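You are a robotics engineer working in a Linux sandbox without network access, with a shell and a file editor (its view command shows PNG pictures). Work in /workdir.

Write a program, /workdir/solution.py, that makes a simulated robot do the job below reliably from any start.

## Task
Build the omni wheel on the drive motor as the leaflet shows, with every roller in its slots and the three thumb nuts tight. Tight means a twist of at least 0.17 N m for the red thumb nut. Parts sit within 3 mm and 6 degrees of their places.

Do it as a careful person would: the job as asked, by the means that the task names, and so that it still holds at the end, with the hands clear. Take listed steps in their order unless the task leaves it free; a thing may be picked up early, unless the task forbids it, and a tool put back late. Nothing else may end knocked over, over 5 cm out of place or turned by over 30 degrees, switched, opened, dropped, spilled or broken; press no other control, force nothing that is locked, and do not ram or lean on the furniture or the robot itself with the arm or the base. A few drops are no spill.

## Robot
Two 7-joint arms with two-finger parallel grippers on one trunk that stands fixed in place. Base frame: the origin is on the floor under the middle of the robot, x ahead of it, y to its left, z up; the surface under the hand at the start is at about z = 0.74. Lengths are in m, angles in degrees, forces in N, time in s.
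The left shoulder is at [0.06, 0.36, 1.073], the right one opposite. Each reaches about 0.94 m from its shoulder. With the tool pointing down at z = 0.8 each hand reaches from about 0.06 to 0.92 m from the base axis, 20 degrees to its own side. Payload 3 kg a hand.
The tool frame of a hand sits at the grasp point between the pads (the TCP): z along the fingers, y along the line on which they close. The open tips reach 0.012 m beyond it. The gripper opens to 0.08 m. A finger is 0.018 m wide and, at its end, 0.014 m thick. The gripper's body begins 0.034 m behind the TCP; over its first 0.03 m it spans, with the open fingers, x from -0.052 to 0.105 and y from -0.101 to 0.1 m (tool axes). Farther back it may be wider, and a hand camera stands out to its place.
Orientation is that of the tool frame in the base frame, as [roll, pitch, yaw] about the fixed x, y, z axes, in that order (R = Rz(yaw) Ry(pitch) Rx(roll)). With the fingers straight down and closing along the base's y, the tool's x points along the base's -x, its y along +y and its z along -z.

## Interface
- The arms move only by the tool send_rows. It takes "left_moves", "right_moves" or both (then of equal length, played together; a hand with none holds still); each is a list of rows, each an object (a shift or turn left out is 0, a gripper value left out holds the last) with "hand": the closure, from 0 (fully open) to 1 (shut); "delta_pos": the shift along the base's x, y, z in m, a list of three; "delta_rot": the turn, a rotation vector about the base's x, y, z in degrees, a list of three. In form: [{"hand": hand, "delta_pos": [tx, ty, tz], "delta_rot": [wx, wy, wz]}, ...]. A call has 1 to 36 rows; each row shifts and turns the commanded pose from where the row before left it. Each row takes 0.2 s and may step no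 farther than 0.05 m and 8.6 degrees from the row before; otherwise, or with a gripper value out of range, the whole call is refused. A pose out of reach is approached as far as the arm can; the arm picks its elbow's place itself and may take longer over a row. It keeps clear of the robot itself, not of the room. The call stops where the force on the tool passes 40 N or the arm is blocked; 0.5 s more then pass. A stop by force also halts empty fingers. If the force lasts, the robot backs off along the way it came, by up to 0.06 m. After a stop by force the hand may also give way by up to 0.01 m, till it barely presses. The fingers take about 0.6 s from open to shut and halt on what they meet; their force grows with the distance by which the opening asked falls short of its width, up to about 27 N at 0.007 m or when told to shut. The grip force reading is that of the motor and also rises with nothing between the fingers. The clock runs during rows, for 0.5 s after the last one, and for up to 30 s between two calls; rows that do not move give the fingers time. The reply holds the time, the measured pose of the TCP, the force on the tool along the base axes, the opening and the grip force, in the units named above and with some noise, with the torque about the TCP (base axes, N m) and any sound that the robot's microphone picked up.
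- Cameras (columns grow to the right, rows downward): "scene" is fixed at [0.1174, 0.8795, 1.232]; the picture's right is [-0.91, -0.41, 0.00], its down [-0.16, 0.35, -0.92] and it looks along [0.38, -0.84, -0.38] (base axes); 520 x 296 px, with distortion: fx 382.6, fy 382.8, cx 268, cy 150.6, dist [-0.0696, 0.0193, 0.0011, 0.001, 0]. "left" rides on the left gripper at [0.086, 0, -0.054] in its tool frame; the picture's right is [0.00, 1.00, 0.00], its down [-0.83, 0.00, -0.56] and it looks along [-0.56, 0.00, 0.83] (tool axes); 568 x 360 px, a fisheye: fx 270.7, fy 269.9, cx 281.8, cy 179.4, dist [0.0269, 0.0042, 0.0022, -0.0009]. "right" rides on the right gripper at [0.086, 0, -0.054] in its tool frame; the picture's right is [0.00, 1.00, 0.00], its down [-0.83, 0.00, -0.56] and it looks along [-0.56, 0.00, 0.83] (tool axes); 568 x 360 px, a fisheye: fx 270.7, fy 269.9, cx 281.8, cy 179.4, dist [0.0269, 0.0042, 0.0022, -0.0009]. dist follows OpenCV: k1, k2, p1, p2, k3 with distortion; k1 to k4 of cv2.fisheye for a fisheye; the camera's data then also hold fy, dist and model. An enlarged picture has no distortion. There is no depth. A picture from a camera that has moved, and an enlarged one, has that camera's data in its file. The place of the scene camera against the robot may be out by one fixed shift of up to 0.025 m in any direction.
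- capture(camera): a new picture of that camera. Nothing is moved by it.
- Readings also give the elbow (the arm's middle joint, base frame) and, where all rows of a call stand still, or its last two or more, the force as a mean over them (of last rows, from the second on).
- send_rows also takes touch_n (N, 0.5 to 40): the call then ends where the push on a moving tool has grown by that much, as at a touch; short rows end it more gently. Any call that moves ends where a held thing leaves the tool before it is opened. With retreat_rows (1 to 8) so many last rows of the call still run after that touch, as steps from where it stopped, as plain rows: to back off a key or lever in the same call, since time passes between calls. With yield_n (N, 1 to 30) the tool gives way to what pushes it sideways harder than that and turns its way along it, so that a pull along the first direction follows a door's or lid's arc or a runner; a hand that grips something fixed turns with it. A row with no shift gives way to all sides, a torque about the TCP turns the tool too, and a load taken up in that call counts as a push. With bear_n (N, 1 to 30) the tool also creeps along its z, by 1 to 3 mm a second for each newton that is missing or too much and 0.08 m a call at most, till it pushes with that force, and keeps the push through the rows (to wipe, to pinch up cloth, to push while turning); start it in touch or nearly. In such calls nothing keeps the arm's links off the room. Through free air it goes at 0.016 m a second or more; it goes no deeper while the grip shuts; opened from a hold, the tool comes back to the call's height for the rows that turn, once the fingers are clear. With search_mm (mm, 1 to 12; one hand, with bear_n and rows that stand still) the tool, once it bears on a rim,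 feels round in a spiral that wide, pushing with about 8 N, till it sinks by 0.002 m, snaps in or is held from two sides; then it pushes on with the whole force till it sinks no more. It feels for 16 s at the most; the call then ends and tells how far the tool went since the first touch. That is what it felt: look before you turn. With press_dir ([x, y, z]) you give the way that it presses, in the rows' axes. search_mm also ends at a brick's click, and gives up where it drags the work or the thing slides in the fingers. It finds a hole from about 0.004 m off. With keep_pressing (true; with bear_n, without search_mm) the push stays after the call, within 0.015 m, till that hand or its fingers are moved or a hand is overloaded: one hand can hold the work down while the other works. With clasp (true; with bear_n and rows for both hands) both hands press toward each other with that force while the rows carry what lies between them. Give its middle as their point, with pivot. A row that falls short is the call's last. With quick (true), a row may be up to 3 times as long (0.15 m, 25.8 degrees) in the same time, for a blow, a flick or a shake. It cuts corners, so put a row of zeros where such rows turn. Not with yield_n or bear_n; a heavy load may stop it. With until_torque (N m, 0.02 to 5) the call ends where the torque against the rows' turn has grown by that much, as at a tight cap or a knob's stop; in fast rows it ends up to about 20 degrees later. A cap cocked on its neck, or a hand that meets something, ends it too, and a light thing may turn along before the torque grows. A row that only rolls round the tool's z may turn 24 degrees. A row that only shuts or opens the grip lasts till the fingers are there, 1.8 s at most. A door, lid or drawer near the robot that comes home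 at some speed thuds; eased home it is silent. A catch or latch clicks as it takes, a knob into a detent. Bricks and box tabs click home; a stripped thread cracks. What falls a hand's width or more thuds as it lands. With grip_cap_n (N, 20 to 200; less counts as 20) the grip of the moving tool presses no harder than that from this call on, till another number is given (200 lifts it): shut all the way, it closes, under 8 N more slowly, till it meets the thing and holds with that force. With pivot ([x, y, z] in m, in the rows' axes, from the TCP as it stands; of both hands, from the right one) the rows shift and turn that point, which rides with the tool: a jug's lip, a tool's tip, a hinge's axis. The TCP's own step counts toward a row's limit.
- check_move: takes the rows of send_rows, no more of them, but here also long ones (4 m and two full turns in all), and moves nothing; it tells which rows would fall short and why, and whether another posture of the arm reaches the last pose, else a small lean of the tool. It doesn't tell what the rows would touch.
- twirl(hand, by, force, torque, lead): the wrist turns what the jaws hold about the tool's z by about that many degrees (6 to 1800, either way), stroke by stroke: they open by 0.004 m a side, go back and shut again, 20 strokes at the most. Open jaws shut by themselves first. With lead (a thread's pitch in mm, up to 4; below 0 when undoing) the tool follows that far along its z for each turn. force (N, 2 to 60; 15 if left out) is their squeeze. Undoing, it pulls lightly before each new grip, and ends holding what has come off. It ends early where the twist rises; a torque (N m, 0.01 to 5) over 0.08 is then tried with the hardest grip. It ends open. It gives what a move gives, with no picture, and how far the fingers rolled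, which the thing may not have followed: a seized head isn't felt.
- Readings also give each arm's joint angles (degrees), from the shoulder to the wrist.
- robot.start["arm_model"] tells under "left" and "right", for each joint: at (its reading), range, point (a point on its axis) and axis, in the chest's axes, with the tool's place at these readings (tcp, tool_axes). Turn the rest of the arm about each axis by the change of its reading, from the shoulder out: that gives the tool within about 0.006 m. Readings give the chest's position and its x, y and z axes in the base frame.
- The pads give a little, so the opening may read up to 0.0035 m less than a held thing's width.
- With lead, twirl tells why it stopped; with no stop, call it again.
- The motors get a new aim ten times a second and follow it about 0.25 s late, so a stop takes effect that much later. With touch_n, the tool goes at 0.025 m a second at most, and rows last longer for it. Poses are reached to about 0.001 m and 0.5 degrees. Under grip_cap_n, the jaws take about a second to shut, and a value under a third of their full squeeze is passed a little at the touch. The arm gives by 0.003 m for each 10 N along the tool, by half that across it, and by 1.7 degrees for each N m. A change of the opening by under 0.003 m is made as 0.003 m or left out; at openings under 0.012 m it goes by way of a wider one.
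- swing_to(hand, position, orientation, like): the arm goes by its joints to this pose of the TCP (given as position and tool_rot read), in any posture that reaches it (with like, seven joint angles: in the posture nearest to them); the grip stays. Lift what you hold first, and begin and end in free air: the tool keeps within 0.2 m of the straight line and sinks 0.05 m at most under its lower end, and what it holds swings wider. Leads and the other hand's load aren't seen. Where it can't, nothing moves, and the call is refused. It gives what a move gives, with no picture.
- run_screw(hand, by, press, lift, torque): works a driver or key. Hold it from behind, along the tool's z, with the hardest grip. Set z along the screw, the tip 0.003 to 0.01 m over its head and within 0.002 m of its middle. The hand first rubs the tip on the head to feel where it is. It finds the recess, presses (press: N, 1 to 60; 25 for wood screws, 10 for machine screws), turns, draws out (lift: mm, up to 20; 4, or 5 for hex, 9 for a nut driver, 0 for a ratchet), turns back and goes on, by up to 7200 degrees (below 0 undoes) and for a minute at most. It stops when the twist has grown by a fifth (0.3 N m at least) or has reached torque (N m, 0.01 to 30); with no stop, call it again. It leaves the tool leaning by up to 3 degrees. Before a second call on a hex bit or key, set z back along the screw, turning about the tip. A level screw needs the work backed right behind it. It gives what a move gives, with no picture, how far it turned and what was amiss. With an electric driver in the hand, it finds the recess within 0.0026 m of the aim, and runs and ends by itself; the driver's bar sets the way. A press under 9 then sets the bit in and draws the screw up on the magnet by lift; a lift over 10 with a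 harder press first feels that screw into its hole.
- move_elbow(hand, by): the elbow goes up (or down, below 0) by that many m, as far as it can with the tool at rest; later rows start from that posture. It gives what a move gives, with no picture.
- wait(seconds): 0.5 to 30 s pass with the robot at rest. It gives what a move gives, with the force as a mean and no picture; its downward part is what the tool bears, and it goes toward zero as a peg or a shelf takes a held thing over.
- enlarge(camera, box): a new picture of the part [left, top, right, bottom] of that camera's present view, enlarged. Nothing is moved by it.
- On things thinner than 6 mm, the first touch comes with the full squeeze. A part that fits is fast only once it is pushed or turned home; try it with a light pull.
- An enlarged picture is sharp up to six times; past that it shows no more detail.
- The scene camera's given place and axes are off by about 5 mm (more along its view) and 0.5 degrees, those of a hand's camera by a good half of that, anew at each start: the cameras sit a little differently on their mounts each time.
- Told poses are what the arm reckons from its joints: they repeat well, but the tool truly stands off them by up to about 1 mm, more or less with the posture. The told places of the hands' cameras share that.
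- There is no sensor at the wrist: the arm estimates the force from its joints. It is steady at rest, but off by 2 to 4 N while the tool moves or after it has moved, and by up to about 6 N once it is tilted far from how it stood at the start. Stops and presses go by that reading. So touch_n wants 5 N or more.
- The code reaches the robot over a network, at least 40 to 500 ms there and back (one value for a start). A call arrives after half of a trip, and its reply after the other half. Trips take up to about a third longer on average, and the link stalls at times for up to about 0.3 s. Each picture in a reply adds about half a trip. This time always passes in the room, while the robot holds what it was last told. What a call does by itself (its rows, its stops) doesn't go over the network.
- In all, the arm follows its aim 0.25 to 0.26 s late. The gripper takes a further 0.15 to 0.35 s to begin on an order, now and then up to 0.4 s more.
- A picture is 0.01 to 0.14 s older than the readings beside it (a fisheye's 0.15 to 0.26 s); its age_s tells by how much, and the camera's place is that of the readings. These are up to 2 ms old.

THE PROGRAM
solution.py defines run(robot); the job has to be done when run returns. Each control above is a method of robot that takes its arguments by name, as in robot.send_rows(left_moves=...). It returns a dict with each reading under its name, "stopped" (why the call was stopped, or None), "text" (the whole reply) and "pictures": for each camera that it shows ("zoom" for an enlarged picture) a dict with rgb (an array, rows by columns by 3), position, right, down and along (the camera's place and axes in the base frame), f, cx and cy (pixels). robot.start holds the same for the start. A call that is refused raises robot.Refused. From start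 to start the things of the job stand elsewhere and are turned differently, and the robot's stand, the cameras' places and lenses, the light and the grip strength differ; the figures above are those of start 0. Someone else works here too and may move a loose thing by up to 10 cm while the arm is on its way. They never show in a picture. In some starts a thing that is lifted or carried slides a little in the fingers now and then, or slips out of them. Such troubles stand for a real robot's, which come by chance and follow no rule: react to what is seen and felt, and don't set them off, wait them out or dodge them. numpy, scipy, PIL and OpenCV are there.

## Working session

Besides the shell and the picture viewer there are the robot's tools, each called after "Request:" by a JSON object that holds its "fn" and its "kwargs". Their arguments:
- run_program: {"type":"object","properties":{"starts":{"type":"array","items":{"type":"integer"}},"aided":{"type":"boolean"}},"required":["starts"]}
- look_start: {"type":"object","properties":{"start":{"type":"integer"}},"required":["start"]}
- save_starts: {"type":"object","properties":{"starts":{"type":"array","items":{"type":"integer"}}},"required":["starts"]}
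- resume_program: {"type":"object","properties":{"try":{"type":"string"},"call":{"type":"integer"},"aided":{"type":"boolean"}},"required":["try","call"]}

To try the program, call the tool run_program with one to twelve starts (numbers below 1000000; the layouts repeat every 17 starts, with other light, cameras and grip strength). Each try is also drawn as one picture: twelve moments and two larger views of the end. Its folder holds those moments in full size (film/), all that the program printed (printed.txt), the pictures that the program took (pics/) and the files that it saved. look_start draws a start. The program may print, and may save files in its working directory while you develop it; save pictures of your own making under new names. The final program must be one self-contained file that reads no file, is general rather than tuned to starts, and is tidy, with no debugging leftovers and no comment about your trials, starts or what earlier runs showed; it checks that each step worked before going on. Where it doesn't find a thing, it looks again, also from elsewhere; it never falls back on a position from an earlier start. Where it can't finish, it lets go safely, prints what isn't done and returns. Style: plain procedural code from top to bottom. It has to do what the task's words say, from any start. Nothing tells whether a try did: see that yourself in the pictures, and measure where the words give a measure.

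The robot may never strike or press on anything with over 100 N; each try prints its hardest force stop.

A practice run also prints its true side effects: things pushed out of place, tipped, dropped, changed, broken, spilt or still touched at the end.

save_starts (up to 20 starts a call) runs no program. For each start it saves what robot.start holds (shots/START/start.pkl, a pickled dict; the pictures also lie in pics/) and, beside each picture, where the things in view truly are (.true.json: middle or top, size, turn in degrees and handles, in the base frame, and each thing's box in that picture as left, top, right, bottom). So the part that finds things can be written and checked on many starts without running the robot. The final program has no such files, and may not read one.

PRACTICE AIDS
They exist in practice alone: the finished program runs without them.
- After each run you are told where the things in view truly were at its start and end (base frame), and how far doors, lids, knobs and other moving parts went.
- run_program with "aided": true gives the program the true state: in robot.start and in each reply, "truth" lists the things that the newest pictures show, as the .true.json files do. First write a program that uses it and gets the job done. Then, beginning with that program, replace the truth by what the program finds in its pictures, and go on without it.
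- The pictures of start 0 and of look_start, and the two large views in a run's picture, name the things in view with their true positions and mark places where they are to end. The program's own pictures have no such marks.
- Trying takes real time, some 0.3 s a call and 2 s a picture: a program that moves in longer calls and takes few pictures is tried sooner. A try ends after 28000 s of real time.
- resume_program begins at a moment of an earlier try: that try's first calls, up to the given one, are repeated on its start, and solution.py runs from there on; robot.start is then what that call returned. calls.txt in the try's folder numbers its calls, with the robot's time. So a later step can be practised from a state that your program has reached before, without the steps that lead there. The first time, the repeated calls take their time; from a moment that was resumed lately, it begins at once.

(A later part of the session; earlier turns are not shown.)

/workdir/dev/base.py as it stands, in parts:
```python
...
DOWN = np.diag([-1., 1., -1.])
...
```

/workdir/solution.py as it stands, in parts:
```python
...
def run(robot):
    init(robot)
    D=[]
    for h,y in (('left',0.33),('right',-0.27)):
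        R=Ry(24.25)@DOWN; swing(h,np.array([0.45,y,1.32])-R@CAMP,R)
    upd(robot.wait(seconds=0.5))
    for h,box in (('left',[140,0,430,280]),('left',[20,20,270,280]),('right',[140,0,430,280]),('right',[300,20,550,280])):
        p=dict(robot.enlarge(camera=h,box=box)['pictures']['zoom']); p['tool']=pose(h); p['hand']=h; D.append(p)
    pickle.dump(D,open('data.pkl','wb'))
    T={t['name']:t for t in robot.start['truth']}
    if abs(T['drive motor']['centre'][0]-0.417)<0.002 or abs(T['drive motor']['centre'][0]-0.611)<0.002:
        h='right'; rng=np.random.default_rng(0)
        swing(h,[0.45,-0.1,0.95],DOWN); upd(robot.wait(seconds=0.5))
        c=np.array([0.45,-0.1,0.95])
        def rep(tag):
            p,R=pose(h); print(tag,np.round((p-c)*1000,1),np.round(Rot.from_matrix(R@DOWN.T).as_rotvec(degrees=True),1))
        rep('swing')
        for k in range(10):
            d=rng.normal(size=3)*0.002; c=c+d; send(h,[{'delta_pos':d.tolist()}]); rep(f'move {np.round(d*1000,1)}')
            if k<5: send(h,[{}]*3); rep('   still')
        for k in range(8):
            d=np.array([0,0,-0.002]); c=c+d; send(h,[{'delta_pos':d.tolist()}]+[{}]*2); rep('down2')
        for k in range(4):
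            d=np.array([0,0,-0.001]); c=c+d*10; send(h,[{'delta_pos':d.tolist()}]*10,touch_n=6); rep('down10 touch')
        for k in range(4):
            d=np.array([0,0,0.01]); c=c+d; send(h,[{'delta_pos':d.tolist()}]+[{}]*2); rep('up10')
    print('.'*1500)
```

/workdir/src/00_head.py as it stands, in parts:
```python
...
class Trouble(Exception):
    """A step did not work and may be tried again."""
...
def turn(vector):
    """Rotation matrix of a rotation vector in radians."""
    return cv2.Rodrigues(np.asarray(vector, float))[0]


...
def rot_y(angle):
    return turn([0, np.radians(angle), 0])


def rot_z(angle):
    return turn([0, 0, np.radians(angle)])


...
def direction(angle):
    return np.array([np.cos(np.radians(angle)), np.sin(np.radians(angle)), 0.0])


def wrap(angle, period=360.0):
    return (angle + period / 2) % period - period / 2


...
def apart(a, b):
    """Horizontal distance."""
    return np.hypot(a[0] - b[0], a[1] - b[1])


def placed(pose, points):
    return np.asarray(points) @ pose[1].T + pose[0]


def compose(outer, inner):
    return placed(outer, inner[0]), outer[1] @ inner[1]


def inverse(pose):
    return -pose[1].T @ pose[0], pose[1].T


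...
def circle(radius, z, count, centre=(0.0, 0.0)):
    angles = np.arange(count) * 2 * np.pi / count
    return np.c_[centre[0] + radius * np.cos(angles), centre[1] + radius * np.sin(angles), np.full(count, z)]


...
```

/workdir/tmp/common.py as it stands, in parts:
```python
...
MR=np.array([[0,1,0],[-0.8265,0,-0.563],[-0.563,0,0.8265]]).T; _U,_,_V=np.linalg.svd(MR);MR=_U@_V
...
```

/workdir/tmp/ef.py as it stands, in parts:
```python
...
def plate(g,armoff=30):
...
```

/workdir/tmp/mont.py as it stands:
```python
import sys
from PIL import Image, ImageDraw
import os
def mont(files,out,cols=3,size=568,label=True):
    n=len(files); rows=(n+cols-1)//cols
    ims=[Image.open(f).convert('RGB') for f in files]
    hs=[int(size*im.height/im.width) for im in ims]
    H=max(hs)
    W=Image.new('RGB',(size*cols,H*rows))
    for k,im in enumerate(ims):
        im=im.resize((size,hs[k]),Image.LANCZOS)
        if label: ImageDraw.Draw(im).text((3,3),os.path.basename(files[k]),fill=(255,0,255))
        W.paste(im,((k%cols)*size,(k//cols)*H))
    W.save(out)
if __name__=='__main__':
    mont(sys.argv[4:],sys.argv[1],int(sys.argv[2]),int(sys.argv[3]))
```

View /workdir/tmp/m2.png

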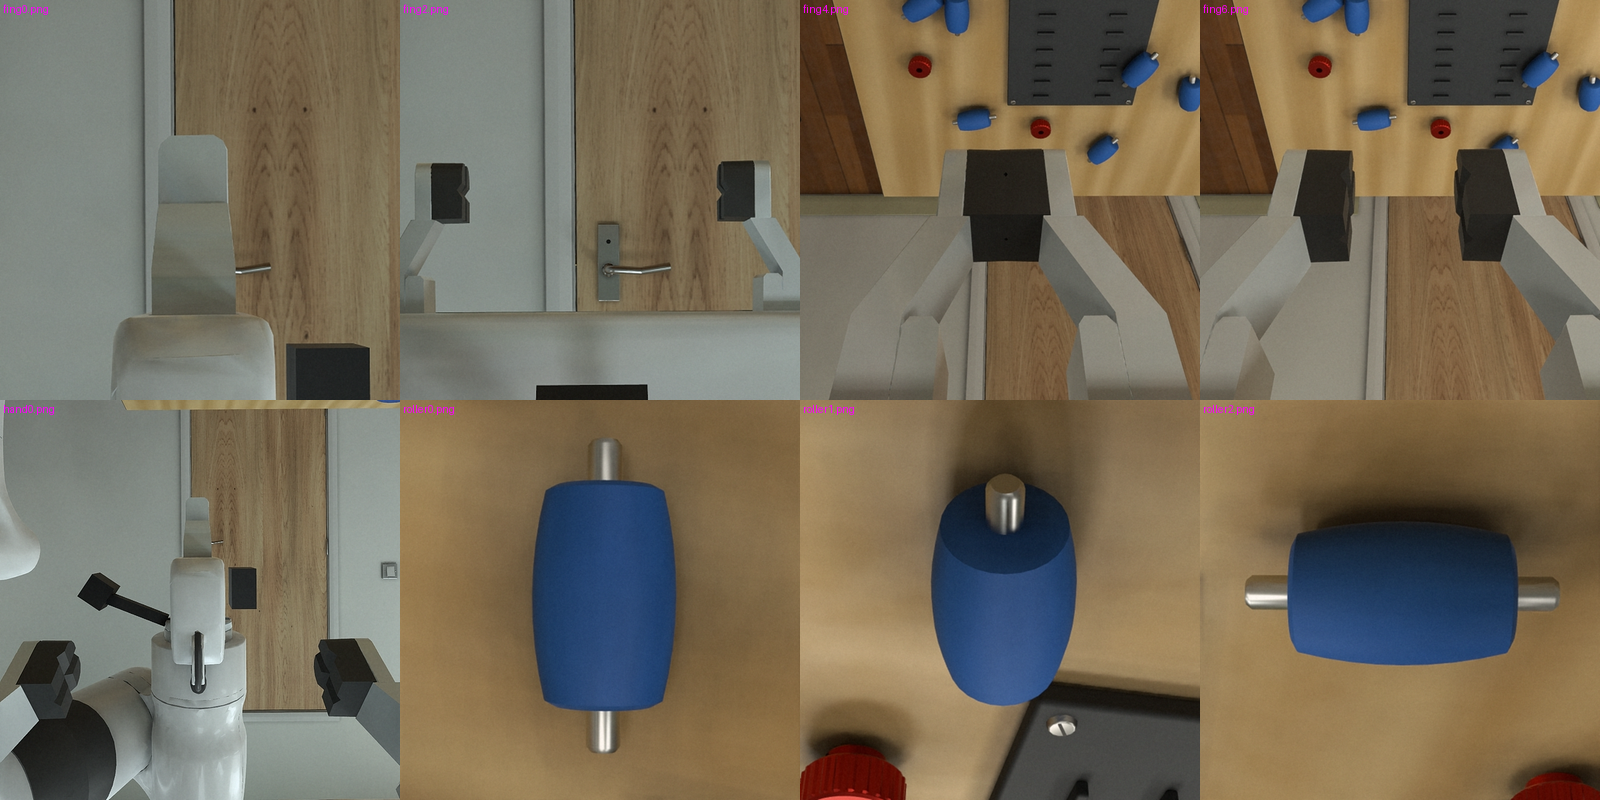

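```bash
cd /workdir && cat > src/10_parts.py <<'E'
# ---------------------------------------------------------------- the parts

TABLE = 0.74
BOLT_CIRCLE = 0.029
HUB_RADIUS = 0.044
STAR_RADIUS = 0.0745
GAP_HALF = 0.01975
ROLLER_CIRCLE = 0.0625
ROLLER_RADIUS = 0.0125
ROLLER_HALF = 0.018
AXLE_RADIUS = 0.003
AXLE_HALF = 0.027
POCKET_SINK = 0.0035
BASE_HALF = 0.0648
BASE_TOP = 0.0075
FLANGE_RADIUS = 0.038
FLANGE_TOP = 0.065
SHAFT_TOP = 0.108
STUD_TOP = 0.131
NUT_RADIUS = 0.012
NUT_HEIGHT = 0.015
BUSH_RADIUS = 0.0123
BUSH_HEIGHT = 0.044
STUDS = [BOLT_CIRCLE * direction(120 * k) for k in range(3)]


def stacked(pieces):
    return tuple(np.vstack(part) for part in zip(*pieces))


def rim(radius, z, count, centre=(0.0, 0.0), outward=1.0):
    """Outline of a level circle: points, normals and tangents."""
    normals = circle(1.0, 0.0, count)
    return circle(radius, z, count, centre), outward * normals, np.cross(UP, normals)


def line(start, end, z, count):
    """Outline of a level straight edge that has the solid on its left."""
    start, end = np.r_[start, z], np.r_[end, z]
    tangent = (end - start) / np.linalg.norm(end - start)
    points = start + (np.arange(count)[:, None] + 0.5) / count * (end - start)
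    return points, np.tile(np.cross(tangent, UP), (count, 1)), np.tile(tangent, (count, 1))


def turned(piece, angle):
    return tuple(part @ rot_z(angle).T for part in piece)


def chosen(piece, keep):
    return tuple(part[keep] for part in piece)


def facing_away(piece, eye):
    """The top edges whose side walls the eye does not see."""
    return chosen(piece, np.sum(piece[1] * (eye - piece[0]), 1) < 0)


def not_behind(piece, eye, radius, top, centre=(0.0, 0.0)):
    """The points that an upright cylinder does not hide from the eye."""
    start, ray = piece[0][:, :2] - centre[:2], eye - piece[0]
    share = np.clip(-np.sum(start * ray[:, :2], 1) / (np.sum(ray[:, :2] ** 2, 1) + 1e-12),
                    0, np.maximum(0, (top - piece[0][:, 2]) / ray[:, 2]))
    return chosen(piece, np.linalg.norm(start + share[:, None] * ray[:, :2], axis=1) > radius)


def lathe(profile, eye, step, centre=(0.0, 0.0)):
    """Silhouette of a convex body turned about z; the profile lists (radius, z) from below."""
    profile = np.array(profile, float)
    offset = np.r_[centre[:2], 0.0]
    eye = eye - offset
    far, bearing = max(1e-6, np.hypot(eye[0], eye[1])), np.arctan2(eye[1], eye[0])
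    edges = np.diff(profile, axis=0)
    lengths = np.linalg.norm(edges, axis=1)
    faces = np.c_[edges[:, 1], -edges[:, 0]] / lengths[:, None]
    pieces = [(np.zeros((0, 3)),) * 3]
    for (r, z), edge, length, (out, up) in zip(profile, edges, lengths, faces):
        cosine = (r - up * (eye[2] - z) / out) / far if out > 1e-6 else 2.0
        if abs(cosine) < 0.98:
            count = max(1, round(length / step))
            stations = np.array([r, z]) + (np.arange(count)[:, None] + 0.5) / count * edge
            for angle in (bearing + np.arccos(cosine), bearing - np.arccos(cosine)):
                radial = np.array([np.cos(angle), np.sin(angle), 0.0])
                pieces.append((stations[:, :1] * radial + stations[:, 1:] * UP + offset,
                               np.tile(out * radial + up * UP, (count, 1)),
                               np.tile(edge[0] * radial + edge[1] * UP, (count, 1)) / length))
    for (r, z), below, above in zip(profile[1:-1], faces[:-1], faces[1:]):
        points, radial, tangents = rim(r, z, max(12, round(2 * np.pi * r / step)))
        front = [np.sum((out * radial + up * UP) * (eye - points), 1) > 0 for out, up in (below, above)]
        normals = (below[0] + above[0]) * radial + (below[1] + above[1]) * UP
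        pieces.append(chosen((points + offset, normals, tangents), front[0] != front[1]))
    return stacked(pieces)


def drum(radius, bottom, top, centre=(0.0, 0.0)):
    """Points on the top and the two rims of an upright cylinder."""
    rings = [(r, top) for r in np.arange(radius, 0, -0.008)] + [(radius, bottom)]
    return np.vstack([circle(r, z, max(8, round(r * 1200)), centre) for r, z in rings])


def bolt_holes(radius):
    return stacked([rim(radius, 0.0, 14, BOLT_CIRCLE * direction(60 * k), -1.0) for k in range(6)])


def star_plate(name, thickness, gaps_at):
    """A star plate. Its frame lies in the top face with x through a bolt hole; gaps_at is the angle of a gap."""
    holes = stacked([bolt_holes(0.0037), rim(0.013, 0.0, 30, outward=-1.0)])
    sector = stacked([chosen(rim(HUB_RADIUS, 0.0, 90), np.abs(wrap(np.arange(90) * 4.0)) < 22),
                      line((0.044, GAP_HALF), (0.057, GAP_HALF), 0.0, 6),
                      line((0.057, -GAP_HALF), (0.044, -GAP_HALF), 0.0, 6),
                      turned(line((STAR_RADIUS, -0.011), (STAR_RADIUS, 0.011), 0.0, 9), 30)])
    outer = stacked([turned(sector, gaps_at + 60 * k) for k in range(6)])
    return {"name": name, "height": thickness, "gaps_at": gaps_at, "radius": STAR_RADIUS, "period": 60,
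            "edges": stacked([holes, outer]), "outline": lambda eye: stacked([holes, facing_away(outer, eye)]),
            "cloud": drum(STAR_RADIUS + 0.001, -thickness, 0.0)}


def motor_outline(eye):
    """The motor's frame lies on the table, with x through a stud."""
    base = not_behind(facing_away(BASE_EDGES, eye), eye, FLANGE_RADIUS + 0.005, FLANGE_TOP + 0.002)
    pieces = [base, rim(FLANGE_RADIUS, FLANGE_TOP, 60), rim(0.0068, SHAFT_TOP, 24),
              lathe([(0.008, FLANGE_TOP + 0.003), (0.008, SHAFT_TOP - 0.002)], eye, 0.003)]
    for stud in STUDS:
        pieces += [lathe([(0.003, FLANGE_TOP + 0.003), (0.003, STUD_TOP - 0.002)], eye, 0.003, stud),
                   rim(0.0023, STUD_TOP, 12, stud)]
    return stacked(pieces)


BASE_EDGES = stacked([turned(line((BASE_HALF, -0.06), (BASE_HALF, 0.06), BASE_TOP, 30), 90 * k) for k in range(4)])
MOTOR = {"name": "drive motor", "outline": motor_outline}
GREY = star_plate("grey star plate", 0.012, 0)
ORANGE = star_plate("orange star plate", 0.028, 30)
WHITE = star_plate("white star plate", 0.008, 30)
RING_HOLES = stacked([bolt_holes(0.0038), rim(0.0185, 0.0, 40, outward=-1.0)])
RING_RIM = rim(0.038, 0.0, 80)
RING = {"name": "clamp ring", "height": 0.007, "radius": 0.038, "period": 60, "cloud": drum(0.038, -0.007, 0.0),
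        "edges": stacked([RING_HOLES, RING_RIM]), "outline": lambda eye: stacked([RING_HOLES, facing_away(RING_RIM, eye)])}
BARREL = [(np.sqrt((ROLLER_CIRCLE + ROLLER_RADIUS) ** 2 - z * z) - ROLLER_CIRCLE, z)
          for z in np.linspace(-ROLLER_HALF, ROLLER_HALF, 7)]
BARREL_CLOUD = np.vstack([circle(r, z, 16) for r, z in BARREL])
ROLLER = {"name": "blue roller", "tint": (-0.7, 0.0, 0.7), "body": BARREL_CLOUD,
          "outline": lambda eye: lathe([(0, -ROLLER_HALF)] + BARREL + [(0, ROLLER_HALF)], eye, 0.001),
          "cloud": np.vstack([BARREL_CLOUD, drum(AXLE_RADIUS, -AXLE_HALF, AXLE_HALF)])}
NUT_HEAD = [(0, -0.01), (NUT_RADIUS - 0.0003, -0.01), (NUT_RADIUS - 0.0003, -0.001), (0.0108, 0.0), (0, 0.0)]
NUT = {"name": "red thumb nut", "height": NUT_HEIGHT, "radius": NUT_RADIUS,
       "outline": lambda eye: stacked([lathe(NUT_HEAD, eye, 0.001), rim(0.0032, 0.0, 20)]),
       "tint": (0.7, -0.7, 0.0), "body": drum(NUT_RADIUS, -0.01, 0.0), "cloud": drum(NUT_RADIUS, -NUT_HEIGHT, 0.0)}
BUSH_WALL = [(0, -BUSH_HEIGHT), (BUSH_RADIUS, -BUSH_HEIGHT), (BUSH_RADIUS, 0.0), (0, 0.0)]
BUSH = {"name": "brass bush", "height": BUSH_HEIGHT, "radius": BUSH_RADIUS,
        "outline": lambda eye: stacked([lathe(BUSH_WALL, eye, 0.0015), rim(0.0087, 0.0, 36, outward=-1.0)]),
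        "cloud": drum(BUSH_RADIUS, -BUSH_HEIGHT, 0.0)}


E
cat > src/30_arms.py <<'E'
# ---------------------------------------------------------------- the arms

FINGERTIP = 0.012
TRAVEL_HEIGHT = 0.93


def command(name, **arguments):
    state["reading"] = getattr(state["robot"], name)(**arguments)
    return state["reading"]


def tool(hand):
    reading = state["reading"]
    return (np.array(reading[hand + "_position"], float),
            Rotation.from_euler("xyz", reading[hand + "_tool_rot"], degrees=True).as_matrix())


def opening(hand):
    return state["reading"][hand + "_opening"]


def joint_angles(hand):
    return np.array(state["reading"][hand + "_joint angles"], float)


def forward(hand, joints):
    """Tool positions, tool axes and Jacobians for rows of joint angles."""
    start = state["robot"].start
    model = start["arm_model"][hand]
    frames = np.tile(np.array(start["chest axes"], float).T, (len(joints), 1, 1))
    origins = np.array(start["chest position"], float)
    axes, points = [], []
    for k in range(7):
        axis, point = np.array(model["axis"][k]) / np.linalg.norm(model["axis"][k]), np.array(model["point"][k])
        axes.append(frames @ axis)
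        points.append(frames @ point + origins)
        frames = frames @ Rotation.from_rotvec(np.radians(joints[:, k:k + 1] - model["at"][k]) * axis).as_matrix()
        origins = points[-1] - frames @ point
    positions = frames @ np.array(model["tcp"]) + origins
    axes, points = np.stack(axes, 2), np.stack(points, 2)
    jacobians = np.concatenate([np.cross(axes, positions[:, :, None] - points, axis=1), axes], 1)
    return positions, frames @ np.array(model["tool_axes"]).T, jacobians


def postures(hand, poses):
    """Elbow-up joint angles for these tool poses, and how awkward each is (infinite out of reach)."""
    positions, frames = (np.array(part) for part in zip(*poses))
    limits = np.array(state["robot"].start["arm_model"][hand]["range"], float)
    joints = np.tile([0.0, 10.0, 0.0, 120.0, 0.0, 50.0, 0.0], (len(poses), 1))
    free = [0, 1, 3, 4, 5, 6]
    for step in range(32):
        at, axes, jacobians = forward(hand, joints)
        if step < 8:
            twist = np.cross(axes[:, :, 2], frames[:, :, 2])
        else:
            twist = Rotation.from_matrix(frames @ axes.transpose(0, 2, 1)).as_rotvec()
        error = np.c_[positions - at, twist]
        jacobians = jacobians[:, :, free]
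        normal = jacobians.transpose(0, 2, 1) @ jacobians + 1e-4 * np.eye(6)
        change = np.degrees(np.linalg.solve(normal, jacobians.transpose(0, 2, 1) @ error[:, :, None])[:, :, 0])
        joints[:, free] += change * np.minimum(1, 25 / (np.abs(change).max(1, keepdims=True) + 1e-9))
        joints[:, :6] = np.clip(joints[:, :6], limits[:6, 0], limits[:6, 1])
    joints[:, 6] = limits[6].mean() + wrap(joints[:, 6] - limits[6].mean())
    limits[3, 0], limits[5, 0] = 30.0, 5.0
    margins = np.minimum(joints - limits[:, 0], limits[:, 1] - joints)
    awkward = np.sum(np.maximum(0, 1 - margins / 25) ** 2, 1)
    return joints, np.where((np.abs(error).max(1) < 1e-3) & (margins.min(1) > 4), awkward, np.inf)


def hand_blocks(width):
    """The hand as blocks in the tool frame: x from, x to, |y| from, |y| to, z of the end nearest to the tips."""
    half = width / 2
    return np.array([[-0.009, 0.009, half, half + 0.0145, FINGERTIP],
                     [-0.01, 0.01, half + 0.007, half + 0.02, -0.005],
                     [-0.0105, 0.0105, half + 0.014, half + 0.026, -0.013],
                     [-0.021, 0.021, -1.0, 0.102, -0.034],
                     [-0.052, -0.021, -1.0, 0.02, -0.043],
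                     [0.021, 0.08, -1.0, 0.016, -0.056],
                     [0.08, 0.1, -1.0, 0.016, -0.048],
                     [0.1, 0.113, -1.0, 0.016, -0.056]])


def clearance(pose, width, cloud):
    """Least distance from the hand, and all that stands above it, to a cloud of points or to the table."""
    blocks = hand_blocks(width)
    heights = (pose[0][2] - TABLE + np.minimum(blocks[:, 0] * pose[1][2, 0], blocks[:, 1] * pose[1][2, 0])
               - blocks[:, 3] * abs(pose[1][2, 1]) + blocks[:, 4] * pose[1][2, 2])
    local = (cloud - pose[0]) @ pose[1]
    x, y, z = local[np.abs(local[:, :2]).max(1) < 0.15].T[:, :, None]
    gaps = np.stack([np.maximum(blocks[:, 0] - x, x - blocks[:, 1]),
                     np.maximum(blocks[:, 2] - np.abs(y), np.abs(y) - blocks[:, 3]), z - blocks[:, 4]])
    distances = np.linalg.norm(np.maximum(gaps, 0), axis=0) + np.minimum(gaps.max(0), 0)
    return min(distances.min(initial=1.0), heights.min() + 0.003)


def move(hand, pose, step=0.03, **options):
    """A straight move of the tool; tells why it was stopped, if it was."""
    position, frame = tool(hand)
    shift, twist = pose[0] - position, Rotation.from_matrix(pose[1] @ frame.T).as_rotvec(degrees=True)
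    count = int(np.clip(np.ceil(max(np.linalg.norm(shift) / step, np.linalg.norm(twist) / 6)), 1, 36))
    row = {"delta_pos": (shift / count).tolist(), "delta_rot": (twist / count).tolist()}
    return command("send_rows", **{hand + "_moves": [row] * count}, **options)["stopped"]


def feel(hand, pose, force=8.0):
    """A slow move that ends at a touch."""
    return move(hand, pose, 0.004, touch_n=force)


def settle(hand, pose):
    """Takes out what the joints' friction left of a move's error."""
    for _ in range(3):
        if np.linalg.norm(pose[0] - tool(hand)[0]) > 0.0004:
            move(hand, pose)


def set_fingers(hand, width):
    command("send_rows", **{hand + "_moves": [{"hand": float(1 - width / 0.08)}]})
    return opening(hand)


def lift(hand, height=TRAVEL_HEIGHT):
    position, frame = tool(hand)
    if position[2] < height - 0.003:
        return move(hand, (np.r_[position[:2], height], frame))
    return None


def swing_is_clear(hand, start, end):
    """Whether the hand and its load stay clear of everything on the way between two postures."""
    positions, frames, _ = forward(hand, start + np.linspace(0, 1, 16)[:, None] * (end - start))
    cloud = obstacles()
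    cloud = cloud[cloud[:, 2] > TABLE + 0.06]
    load = state["load"][hand]
    for pose in zip(positions, frames):
        lowest = placed(compose(pose, load["held"]), load["shape"]["cloud"])[:, 2].min() if load else pose[0][2] - 0.02
        if clearance(pose, 0.08, cloud) < 0.015 or lowest < TABLE + STUD_TOP + 0.012:
            return False
    return True


def swing(hand, pose):
    """Takes the tool through free air to a pose at or over the travel height."""
    for extra in (0.0, 0.04, 0.09, 0.16):
        end = (np.r_[pose[0][:2], max(pose[0][2], TRAVEL_HEIGHT + extra)], pose[1])
        begin = (np.r_[tool(hand)[0][:2], max(tool(hand)[0][2], TRAVEL_HEIGHT + extra)], tool(hand)[1])
        joints, awkward = postures(hand, [begin, end])
        if not np.isfinite(awkward[1]):
            break
        rising = begin[0][2] > tool(hand)[0][2] + 0.003 and np.isfinite(awkward[0])
        if swing_is_clear(hand, joints[0] if rising else joint_angles(hand), joints[1]):
            stopped = lift(hand, begin[0][2])
            try:
                stopped = stopped or command(
                    "swing_to", hand=hand, position=end[0].tolist(), like=joints[1].tolist(),
                    orientation=Rotation.from_matrix(end[1]).as_euler("xyz", degrees=True).tolist())["stopped"]
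            except state["robot"].Refused:
                continue
            if stopped or (end[0][2] > pose[0][2] and move(hand, pose)):
                raise Trouble("the %s arm was stopped on its way: %s" % (hand, state["reading"]["stopped"]))
            return
    raise Trouble("the %s arm has no clear way" % hand)


def side(hand):
    return 1 if hand == "left" else -1


def park(hand):
    if side(hand) * tool(hand)[0][1] < 0.54 or tool(hand)[0][2] < 1.1:
        swing(hand, (np.array([0.4, side(hand) * 0.56, 1.15]), rot_z(side(hand) * 20) @ DOWN))


def travel(hand, pose):
    """Sends the other arm out of the way and this one to a pose."""
    park(HANDS[hand == "left"])
    swing(hand, pose)


E
cat > src/35_cameras.py <<'E'
# ---------------------------------------------------------------- the hand cameras

MOUNT = (np.array([0.086, 0.0, -0.0547]), rot_y(-34.26) @ rot_z(90))


def camera_on(pose, correction):
    """The camera's pose for a tool pose; the correction is the mount's shift (m) and turn (radians)."""
    return compose(pose, (MOUNT[0] + correction[:3], turn(correction[3:]) @ MOUNT[1]))


def finger_clouds(pose, width):
    pad = box((-0.0095, 0.0095), (width / 2 - 0.0005, width / 2 + 0.015), (-0.006, FINGERTIP + 0.0005))
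    stem = np.vstack([box((-0.01, 0.01), (width / 2 + 0.005, width / 2 + 0.015), (-0.006, -0.004)),
                      box((-0.011, 0.011), (width / 2 + 0.013, width / 2 + 0.027), (-0.034, -0.02))])
    body = box((-0.021, 0.021), (0.0, 0.102), (-0.04, -0.033))
    return [placed(pose, part * [1, sign, 1]) for part in (pad, stem, body) for sign in (-1, 1)]


def fisheye_pixels(hand, points):
    lens = state["robot"].start["pictures"][hand]
    local = placed(inverse(camera_on(tool(hand), state["mount"][hand])), points)
    across = np.maximum(np.hypot(local[:, 0], local[:, 1]), 1e-9)
    angle = np.arctan2(across, local[:, 2])
    angle = angle * (1 + sum(k * angle ** (2 * n + 2) for n, k in enumerate(lens["dist"])))
    return np.array([lens["cx"], lens["cy"]]) + lens["f"] * (angle / across)[:, None] * local[:, :2]


def look(hand, points):
    """An enlarged picture, taken at rest, that shows these points as far as the lens does."""
    command("wait", seconds=0.5)
    rows, columns = state["robot"].start["pictures"][hand]["rgb"].shape[:2]
    pixels = fisheye_pixels(hand, np.asarray(points))
    low, high = np.clip([pixels.min(0), pixels.max(0)], 0, [columns, rows])
    half = np.clip((high - low).max() / 2, 45, rows / 2)
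    middle = np.clip((low + high) / 2, half, [columns - half, rows - half])
    picture = state["robot"].enlarge(camera=hand, box=[int(edge) for edge in np.r_[middle - half, middle + half]])
    picture = picture["pictures"]["zoom"]
    axes = Rotation.from_matrix(np.array([picture["right"], picture["down"], picture["along"]]).T).as_matrix()
    pose = (tool(hand)[0], axes @ MOUNT[1].T)
    return {"image": cv2.GaussianBlur(picture["rgb"].astype(np.float32), (0, 0), 0.8), "f": picture["f"],
            "centre": np.array([picture["cx"], picture["cy"]]), "tool": pose,
            "pose": camera_on(pose, state["mount"][hand]), "hand": finger_clouds(pose, opening(hand))}


def viewpoint(point, distance, yaw, tilt, slant):
    """Tool pose that has the camera this far from a point, which it sees at a slant from the vertical.

    At yaw 0 the camera looks away from the robot; a tilt turns its axis from 34 degrees toward straight down.
    """
    frame = rot_z(yaw) @ rot_y(tilt) @ DOWN
    eye = point + distance * (np.cos(np.radians(slant)) * UP - np.sin(np.radians(slant)) * direction(yaw))
    return eye - frame @ MOUNT[0], frame


E
python3 - <<'E'
import re
s=open('/workdir/src/20_vision.py').read()
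if not s.endswith('\n\n\n'): open('/workdir/src/20_vision.py','w').write(s.rstrip('\n')+'\n\n\n')
E
cat > tmp/b.py <<'E'
from common import *
import time
class R: pass
for s in (0,):
    r=R(); r.start=pickle.load(open(f'/workdir/shots/{s}/start.pkl','rb')); state['robot']=r; state['reading']=r.start
    print(MOUNT[1].T, MR.T)
    for h in HANDS:
        t=time.time()
        P=[(np.array([x,y,0.77]),rot_z(0)@DOWN) for x in np.arange(0.2,0.76,0.05) for y in np.arange(0.65,-0.6,-0.1)]
        j,a=postures(h,P); print(h,time.time()-t); print(a.reshape(12,-1))
    P=[(np.array([0.5,0.,0.77]),rot_z(a)@DOWN) for a in range(-180,180,30)]
    for h in HANDS:
        j,a=postures(h,P); print(np.c_[np.arange(-180,180,30),j,a].round(1))
E
cd tmp && python3 b.py
```

```text
[[ 0.    1.    0.  ]
 [-0.83  0.   -0.56]
 [-0.56  0.    0.83]] [[ 0.    1.    0.  ]
 [-0.83  0.   -0.56]
 [-0.56  0.    0.83]]
left 0.07025361061096191
[[ inf  inf  inf  inf  inf  inf  inf 0.58 0.14 0.   0.    inf  inf]
 [ inf  inf  inf  inf  inf  inf  inf 0.47 0.09 0.   0.    inf  inf]
 [ inf  inf  inf  inf  inf  inf  inf 0.35 0.05 0.   0.    inf  inf]
 [ inf  inf  inf  inf  inf  inf 0.63 0.23 0.01 0.   0.    inf  inf]
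 [0.5   inf  inf  inf  inf  inf 0.42 0.13 0.   0.   0.05  inf  inf]
 [0.3  0.57  inf  inf  inf 0.52 0.25 0.05 0.   0.    inf  inf  inf]
 [0.14 0.33 0.48 0.54 0.46 0.29 0.11 0.   0.   0.    inf  inf  inf]
 [0.04 0.15 0.25 0.28 0.23 0.13 0.02 0.   0.   0.01  inf  inf  inf]
 [0.   0.03 0.09 0.11 0.08 0.02 0.   0.   0.    inf  inf  inf  inf]
 [0.   0.   0.01 0.01 0.   0.   0.   0.   0.    inf  inf  inf  inf]
 [0.   0.   0.   0.   0.   0.   0.   0.    inf  inf  inf  inf  inf]
 [0.   0.   0.   0.   0.   0.   0.    inf  inf  inf  inf  inf  inf]]
right 0.057253122329711914
[[ inf  inf  inf 0.   0.   0.14 0.58  inf  inf  inf  inf  inf  inf]
 [ inf  inf  inf 0.   0.   0.09 0.47  inf  inf  inf  inf  inf  inf]
 [ inf  inf  inf 0.   0.   0.05 0.35  inf  inf  inf  inf  inf  inf]
 [ inf  inf  inf 0.   0.   0.01 0.23 0.63  inf  inf  inf  inf  inf]
 [ inf  inf  inf 0.05 0.   0.   0.13 0.42  inf  inf  inf  inf  inf]
 [ inf  inf  inf  inf 0.   0.   0.05 0.25 0.52  inf  inf  inf 0.57]
 [ inf  inf  inf  inf 0.   0.   0.   0.11 0.29 0.46 0.54 0.48 0.33]
 [ inf  inf  inf  inf 0.01 0.   0.   0.02 0.13 0.23 0.28 0.25 0.15]
 [ inf  inf  inf  inf  inf 0.   0.   0.   0.02 0.08 0.11 0.09 0.03]
 [ inf  inf  inf  inf  inf 0.   0.   0.   0.   0.   0.01 0.01 0.  ]
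 [ inf  inf  inf  inf  inf  inf 0.   0.   0.   0.   0.   0.   0.  ]
 [ inf  inf  inf  inf  inf  inf  inf 0.   0.   0.   0.   0.   0.  ]]
[[-180.    39.3   33.6    0.   121.4   -0.    24.9 -140.7    0. ]
 [-150.    39.3   33.6    0.   121.4   -0.    24.9 -110.7    0. ]
 [-120.    39.3   33.6    0.   121.4   -0.    24.9  -80.7    0. ]
 [ -90.    39.3   33.6    0.   121.4   -0.    24.9  -50.7    0. ]
 [ -60.    39.3   33.6    0.   121.4   -0.    24.9  -20.7    0. ]
 [ -30.    39.3   33.6    0.   121.4   -0.    24.9    9.3    0. ]
 [   0.    39.3   33.6    0.   121.4   -0.    24.9   39.3    0. ]
 [  30.    39.3   33.6    0.   121.5   -0.    24.9   69.3    0. ]
 [  60.    39.3   33.6    0.   121.5   -0.    24.9   99.3    0.1]
 [  90.    39.3   33.6    0.   121.5   -0.    24.9  129.3    inf]
 [ 120.    39.3   33.6    0.   121.5   -0.    24.9 -200.7    0.5]
 [ 150.    39.3   33.6    0.   121.5   -0.    24.9 -170.7    0. ]]
[[-180.    39.3   33.6    0.   121.4    0.    24.9 -140.7    0. ]
 [-150.    39.3   33.6    0.   121.5    0.    24.9 -170.7    0. ]
 [-120.    39.3   33.6    0.   121.5    0.    24.9 -200.7    0.5]
 [ -90.    39.3   33.6    0.   121.5    0.    24.9  129.3    inf]
 [ -60.    39.3   33.6    0.   121.5    0.    24.9   99.3    0.1]
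 [ -30.    39.3   33.6    0.   121.5    0.    24.9   69.3    0. ]
 [   0.    39.3   33.6    0.   121.4    0.    24.9   39.3    0. ]
 [  30.    39.3   33.6    0.   121.4    0.    24.9    9.3    0. ]
 [  60.    39.3   33.6    0.   121.4    0.    24.9  -20.7    0. ]
 [  90.    39.3   33.6    0.   121.4    0.    24.9  -50.7    0. ]
 [ 120.    39.3   33.6    0.   121.4    0.    24.9  -80.7    0. ]
 [ 150.    39.3   33.6    0.   121.4    0.    24.9 -110.7    0. ]]
```

```bash
cd /workdir && sed -i 's/    limits\[3, 0\], limits\[5, 0\] = 30.0, 5.0/    limits[3, 0] = 30.0/' src/30_arms.py && cat > tmp/b.py <<'E'
from common import *
class R: pass
for s in range(17):
    r=R(); r.start=pickle.load(open(f'/workdir/shots/{s}/start.pkl','rb')); state['robot']=r; state['reading']=r.start
    T={}
    for c in ('left','right','scene'):
        for t in json.load(open(f'/workdir/shots/{s}/pics/000_{c}.true.json'))['things']: T[(t['name'],tuple(t['centre']))]=t
    out=[]
    for t in T.values():
        c=np.array(t['centre'])
        P=[(np.r_[c[:2],z],rot_z(a)@DOWN) for z in (0.77,0.87,0.93) for a in (0,180)]
        A=[postures(h,P)[1].reshape(3,2).min(1).max() for h in HANDS]
        d=[apart(c,(0.06,0.36*side(h))) for h in HANDS]
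        if min(d)<0.33 or min(A)>0.6: out.append(f"{t['name'][:6]}({c[0]:.2f},{c[1]:.2f}) d={d[0]:.2f}/{d[1]:.2f} A={A[0]:.1f}/{A[1]:.1f}")
    m=[t for t in T.values() if t['name']=='drive motor'][0]
    print(s,len(T),m['centre'][:2],'; '.join(out))
E
cd tmp && python3 b.py
```

```text
0 16 [0.417, -0.052] clamp (0.29,-0.20) d=0.60/0.28 A=0.0/inf; blue r(0.27,-0.25) d=0.64/0.23 A=0.0/inf; blue r(0.34,-0.30) d=0.72/0.29 A=0.0/inf; blue r(0.37,-0.47) d=0.88/0.33 A=inf/0.7
1 16 [0.611, 0.159] 
2 16 [0.506, 0.169] 
3 16 [0.456, 0.016] brass (0.31,0.33) d=0.25/0.73 A=inf/0.0; grey s(0.31,0.20) d=0.30/0.61 A=inf/0.0; blue r(0.27,-0.13) d=0.53/0.31 A=0.0/inf; blue r(0.37,-0.29) d=0.72/0.32 A=0.0/inf; blue r(0.32,-0.35) d=0.76/0.26 A=0.0/inf; blue r(0.26,-0.39) d=0.77/0.20 A=0.0/inf; blue r(0.30,-0.28) d=0.68/0.26 A=0.0/inf
4 16 [0.564, -0.026] 
5 16 [0.421, 0.057] grey s(0.30,0.23) d=0.27/0.64 A=inf/0.0; blue r(0.27,-0.20) d=0.60/0.26 A=0.0/inf; blue r(0.34,-0.26) d=0.68/0.29 A=0.0/inf; blue r(0.21,-0.12) d=0.51/0.28 A=0.0/inf; blue r(0.23,-0.27) d=0.65/0.20 A=0.0/inf; blue r(0.30,-0.33) d=0.73/0.24 A=0.0/inf
6 16 [0.537, -0.02] blue r(0.30,-0.23) d=0.64/0.28 A=0.0/inf
7 16 [0.494, -0.029] clamp (0.33,-0.21) d=0.63/0.31 A=0.0/inf; blue r(0.35,-0.35) d=0.77/0.29 A=0.0/inf
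8 16 [0.415, 0.115] brass (0.24,0.15) d=0.28/0.54 A=inf/0.0; grey s(0.30,0.30) d=0.25/0.70 A=inf/0.0; blue r(0.31,-0.15) d=0.56/0.33 A=0.0/0.7; blue r(0.32,-0.33) d=0.73/0.26 A=0.0/inf; blue r(0.31,-0.26) d=0.66/0.27 A=0.0/inf; blue r(0.23,-0.14) d=0.53/0.27 A=0.0/inf
9 16 [0.549, 0.058] grey s(0.34,0.23) d=0.31/0.65 A=inf/0.0; white (0.35,0.44) d=0.30/0.85 A=inf/inf
10 16 [0.509, 0.04] grey s(0.32,0.26) d=0.27/0.67 A=inf/0.0; blue r(0.31,-0.31) d=0.72/0.25 A=0.0/inf; blue r(0.33,-0.38) d=0.79/0.27 A=0.2/inf; blue r(0.34,-0.31) d=0.73/0.28 A=0.0/inf; blue r(0.30,-0.17) d=0.58/0.31 A=0.0/inf
11 16 [0.592, 0.028] brass (0.33,0.40) d=0.28/0.81 A=inf/inf
12 16 [0.419, 0.102] grey s(0.30,0.32) d=0.24/0.72 A=inf/0.0; white (0.35,0.51) d=0.32/0.92 A=0.7/inf; clamp (0.27,0.16) d=0.29/0.56 A=inf/0.0; blue r(0.26,-0.26) d=0.65/0.22 A=0.0/inf; blue r(0.22,-0.10) d=0.49/0.31 A=0.0/inf; blue r(0.25,0.19) d=0.26/0.58 A=inf/0.0
13 16 [0.43, 0.163] brass (0.22,0.45) d=0.18/0.83 A=inf/inf; grey s(0.28,0.33) d=0.22/0.72 A=inf/0.0; clamp (0.27,0.12) d=0.32/0.52 A=inf/0.0; blue r(0.26,0.20) d=0.26/0.60 A=inf/0.0; blue r(0.24,0.11) d=0.30/0.51 A=inf/0.0; blue r(0.27,-0.11) d=0.51/0.33 A=0.0/0.7; blue r(0.24,-0.21) d=0.60/0.24 A=0.0/inf
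14 16 [0.468, 0.076] grey s(0.34,0.25) d=0.30/0.67 A=inf/0.0; blue r(0.29,-0.31) d=0.71/0.24 A=0.0/inf; blue r(0.36,-0.42) d=0.83/0.31 A=inf/inf; blue r(0.27,-0.18) d=0.58/0.28 A=0.0/inf
15 16 [0.461, 0.073] grey s(0.36,0.25) d=0.32/0.68 A=inf/0.0; blue r(0.35,-0.34) d=0.76/0.29 A=0.0/inf; blue r(0.31,-0.26) d=0.67/0.27 A=0.0/inf
16 16 [0.52, -0.006] 
```

```bash
cd /workdir/tmp && ls ../runs/007_start0/film | head -20; python3 mont.py m2.png 2 700 ../runs/007_start0/film/$(ls ../runs/007_start0/film | head -1) ../shots/13/pics/000_scene.png
```

```text
00_0s.png
01_6s.png
02_11s.png
03_16s.png
04_22s.png
05_28s.png
06_28s.png
07_33s.png
08_40s.png
09_45s.png
10_50s.png
11_53s.png
```

View /workdir/tmp/m2.png

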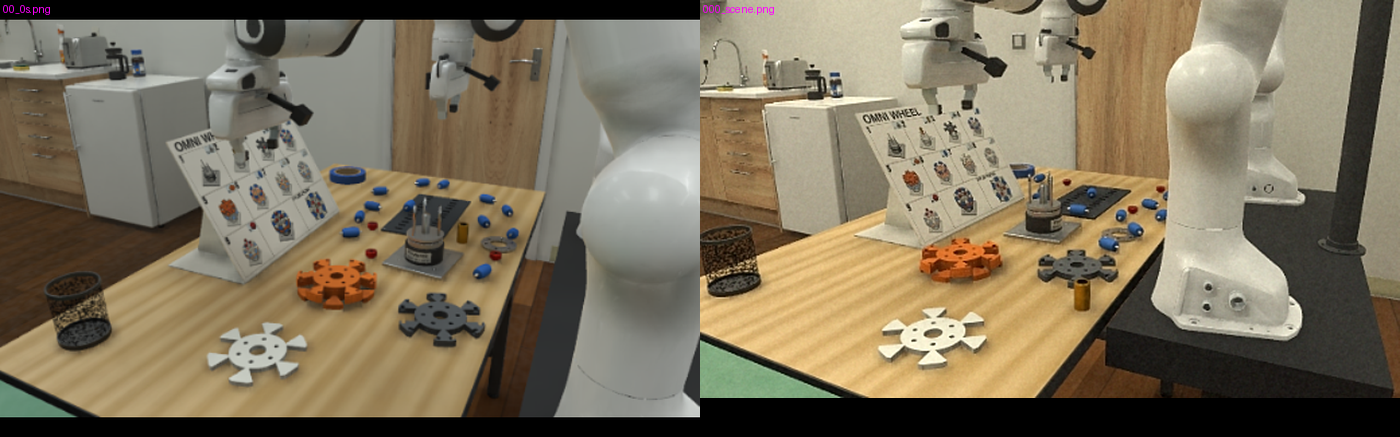

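```bash
cd /workdir && cat > tmp/b.py <<'E'
from common import *
class R: pass
r=R(); r.start=pickle.load(open(f'/workdir/shots/13/start.pkl','rb')); state['robot']=r; state['reading']=r.start
def solve(hand,poses,joints):
    positions, frames = (np.array(part) for part in zip(*poses))
    limits = np.array(state["robot"].start["arm_model"][hand]["range"], float)
    joints=np.array(joints,float)
    free = [0, 1, 3, 4, 5, 6]
    for step in range(40):
        at, axes, jacobians = forward(hand, joints)
        if step < 8: twist = np.cross(axes[:, :, 2], frames[:, :, 2])
        else: twist = Rotation.from_matrix(frames @ axes.transpose(0, 2, 1)).as_rotvec()
        error = np.c_[positions - at, twist]
        jacobians = jacobians[:, :, free]
        normal = jacobians.transpose(0, 2, 1) @ jacobians + 1e-4 * np.eye(6)
        change = np.degrees(np.linalg.solve(normal, jacobians.transpose(0, 2, 1) @ error[:, :, None])[:, :, 0])
        joints[:, free] += change * np.minimum(1, 25 / (np.abs(change).max(1, keepdims=True) + 1e-9))
        joints[:, :6] = np.clip(joints[:, :6], limits[:6, 0], limits[:6, 1])
    joints[:, 6] = limits[6].mean() + wrap(joints[:, 6] - limits[6].mean())
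    return joints,np.abs(error).max(1)
for d in (0.18,0.23,0.28):
  for z in (0.775,0.88):
    for tilt in (0,15,30):
        print('d',d,'z',z,'tilt',tilt)
        S=[[0,10,0,120,0,50,0]]+[[-q3*0.7,10,q3,160,q5,0,0] for q3 in (40,80) for q5 in (-130,-60,60,130)]
        P=[(np.array([0.06+d,0.36,z]),rot_y(tilt)@DOWN)]*len(S)
        j,e=solve('left',P,S)
        seen=set()
        for a,b in zip(j,e):
            k=tuple(np.round(a).astype(int).tolist())
            if b<1e-3 and k not in seen: seen.add(k); print('    ',k)
E
cd tmp && python3 b.py
```

```text
d 0.18 z 0.775 tilt 0
     (-70, 13, 40, 174, -115, 9, 84)
d 0.18 z 0.775 tilt 15
d 0.18 z 0.775 tilt 30
     (0, 6, 0, 173, 0, 32, 0)
     (-45, 8, 40, 172, -13, 33, 9)
d 0.18 z 0.88 tilt 0
     (-48, -14, 40, 165, -160, -27, -207)
d 0.18 z 0.88 tilt 15
d 0.18 z 0.88 tilt 30
     (-32, -30, 40, 174, 20, 63, -16)
     (-60, -65, 80, 169, 53, 88, -45)
d 0.23 z 0.775 tilt 0
     (-65, 15, 40, 170, -97, 10, 71)
d 0.23 z 0.775 tilt 15
     (0, 5, 0, 174, 0, 16, 0)
     (-48, 8, 40, 173, -24, 17, 16)
d 0.23 z 0.775 tilt 30
     (0, 10, 0, 164, 0, 36, 0)
     (-46, 13, 40, 164, -18, 38, 13)
d 0.23 z 0.88 tilt 0
d 0.23 z 0.88 tilt 15
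     (-60, -71, 80, 170, 65, 83, -47)
d 0.23 z 0.88 tilt 30
     (0, -15, 0, 166, 0, 59, 0)
     (-36, -18, 40, 165, 13, 60, -11)
     (-69, -50, 80, 162, 45, 77, -38)
d 0.28 z 0.775 tilt 0
     (0, 10, 0, 174, 0, -4, 0)
     (-61, 17, 40, 165, -81, 11, 59)
     (-27, 24, 40, 152, 119, -17, -110)
d 0.28 z 0.775 tilt 15
     (0, 9, 0, 166, 0, 20, 0)
     (-48, 13, 40, 165, -27, 23, 19)
d 0.28 z 0.775 tilt 30
     (0, 14, 0, 156, 0, 41, 0)
     (-46, 19, 40, 155, -21, 43, 15)
d 0.28 z 0.88 tilt 0
     (-58, -64, 80, 171, 76, 66, -48)
     (-71, 16, 80, 148, 149, -33, -144)
d 0.28 z 0.88 tilt 15
     (0, -16, 0, 167, 0, 44, 0)
     (-35, -20, 40, 167, 18, 46, -13)
     (-68, -54, 80, 162, 57, 69, -42)
d 0.28 z 0.88 tilt 30
     (0, -7, 0, 157, 0, 60, 0)
     (-39, -8, 40, 157, 6, 60, -5)
     (-75, -28, 80, 155, 28, 66, -24)
```

```bash
cd /workdir && python3 - <<'E'
s=open('src/30_arms.py').read()
s=s.replace('''    awkward = np.sum(np.maximum(0, 1 - margins / 25) ** 2, 1)
    return joints, np.where((np.abs(error).max(1) < 1e-3) & (margins.min(1) > 4), awkward, np.inf)
''','''    awkward = np.sum(np.maximum(0, 1 - margins / 25) ** 2, 1)
    own, other = shoulder(hand)[:2], shoulder(other_hand(hand))[:2]
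    reach = positions[:, :2] - own
    nearest = own + np.clip(reach @ (other - own) / np.sum(reach ** 2, 1), 0, 1)[:, None] * reach
    possible = (np.abs(error).max(1) < 1e-3) & (margins.min(1) > 3) & (np.linalg.norm(nearest - other, axis=1) > 0.24)
    return joints, np.where(possible, awkward, np.inf)
''')
s=s.replace('''def forward(hand, joints):''','''def other_hand(hand):
    return HANDS[hand == "left"]


def side(hand):
    return 1 if hand == "left" else -1


def shoulder(hand):
    start = state["robot"].start
    return np.array(start["chest position"]) + np.array(start["arm_model"][hand]["point"][1]) @ start["chest axes"]


def forward(hand, joints):''')
i=s.index('def lift(hand')
s=s[:i]+'''def way_is_clear(hand, start, end):
    """Whether the hand and its load stay clear of everything on the way between two postures."""
    positions, frames, _ = forward(hand, start + np.linspace(0, 1, 20)[1:-1, None] * (end - start))
    cloud, load = obstacles(), state["load"][hand]
    for pose in zip(positions, frames):
        if clearance(pose, 0.08, cloud) < 0.012:
            return False
        if load:
            carried = placed(compose(pose, load["held"]), load["shape"]["cloud"])
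            low, high = carried.min(0) - 0.012, carried.max(0) + 0.012
            if np.any(np.all(cloud > low, 1) & np.all(cloud[:, :2] < high[:2], 1)):
                return False
    return True


def find_way(hand, start, end):
    """Postures that lead from one posture to another, over higher ones where the direct way is not clear."""
    for back in (0, 8, 16, 28):
        higher = [0, -back, 0, -back / 2, 0, back / 2, 0]
        shares = (0.25, 0.75) if back or abs(end[0] - start[0]) > 60 else ()
        way = [start] + [start + share * (end - start) + higher for share in shares] + [end]
        if all(way_is_clear(hand, a, b) for a, b in zip(way, way[1:])):
            return way[1:]
    raise Trouble("the %s arm has no clear way" % hand)


def swing(hand, pose):
    """Takes the tool through free air to a pose."""
    joints, awkward = postures(hand, [pose])
    if not np.isfinite(awkward[0]):
        raise Trouble("the %s arm does not reach there" % hand)
    for posture in find_way(hand, joint_angles(hand), joints[0]):
        positions, frames, _ = forward(hand, posture[None])
        stopped = command("swing_to", hand=hand, position=positions[0].tolist(), like=posture.tolist(),
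                          orientation=Rotation.from_matrix(frames[0]).as_euler("xyz", degrees=True).tolist())["stopped"]
        if stopped:
            raise Trouble("the %s arm was stopped on its way: %s" % (hand, stopped))


def park(hand):
    place = np.array([0.36, side(hand) * 0.68, 1.2])
    if np.linalg.norm(tool(hand)[0] - place) > 0.05:
        swing(hand, (place, rot_z(side(hand) * 45) @ DOWN))


def travel(hand, pose):
    """Sends the other arm out of the way and this one to a pose."""
    park(other_hand(hand))
    swing(hand, pose)


'''
s=s.replace("TRAVEL_HEIGHT = 0.93\n","")
open('src/30_arms.py','w').write(s)
E
cat > dev/hooks.py <<'E'

import pickle as _pk, os as _os
_look = look
_n = [0]
def look(hand, points):
    v = _look(hand, points)
    d = dict(v); d['image'] = np.clip(np.round(v['image']), 0, 255).astype(np.uint8); d['side'] = hand; d['time'] = state['reading']['time_s']
    d['opening'] = opening(hand); d['mount'] = state['mount'][hand].copy(); d['points'] = np.asarray(points)
    _pk.dump(d, open('v%03d.pkl' % _n[0], 'wb')); v['n'] = _n[0]; _n[0] += 1
    return v
np.set_printoptions(precision=1, suppress=True, linewidth=200)
E
cat > dev/c1.py <<'E'
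def obstacles(): return np.array([[0.0,0,0]])
def run(robot):
    state.update(robot=robot, reading=robot.start, mount={h: np.zeros(6) for h in HANDS}, load={h: None for h in HANDS})
    T={t['name']:t for t in robot.start['truth']}
    _pk.dump(robot.start['truth'],open('truth.pkl','wb'))
    rows=[{'delta_pos':[0,0,0.04]}]*4
    command('send_rows',left_moves=rows,right_moves=rows)
    def spot(h,y,x1,hw):
        frame=rot_y(21)@DOWN
        swing(h,(np.array([0.45,y,1.36])-frame@MOUNT[0],frame))
        look(h,box((0.16,x1),(y-hw,y+hw),(TABLE,TABLE)))
    spot('left',0.42,0.78,0.3); park('left')
    spot('right',-0.33,0.78,0.3); spot('right',0.05,0.95,0.3)
    m=np.r_[T['drive motor']['centre'][:2],TABLE]
    cloud=m+np.vstack([circle(0.092,0,12),circle(0.035,STUD_TOP,12)])
    for h in ('right','left'):
        yaws=np.arange(-180,180,15)
        j,a=postures(h,[viewpoint(m+0.07*UP,0.25,y,0,27) for y in yaws])
        ok=np.where(a<0.3)[0]
        for q7,tilt in ((40,0),(-45,0),(-130,0),(-90,28)):
            k=ok[np.argmin(np.abs(j[ok,6]-q7))]
            p=viewpoint(m+0.07*UP,0.25,yaws[k],tilt,27-tilt*0.6)
            try:
                travel(h,p); look(h,cloud)
                print(h,yaws[k],tilt,(tool(h)[0]-p[0])*1000,joint_angles(h),state['reading']['time_s'])
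            except Exception as e: print(h,yaws[k],tilt,'ERR',e)
    print('.'*1500)
E
cat > mk.sh <<'E'
#!/bin/sh
cd /workdir; cat src/*.py "$@" > solution.py; python3 -m py_compile solution.py && rm -rf __pycache__ && wc -l solution.py
E
chmod +x mk.sh; ./mk.sh dev/hooks.py dev/c1.py; sed -i "s/    print('.'\*1500)//" solution.py
```

```text
636 solution.py
```

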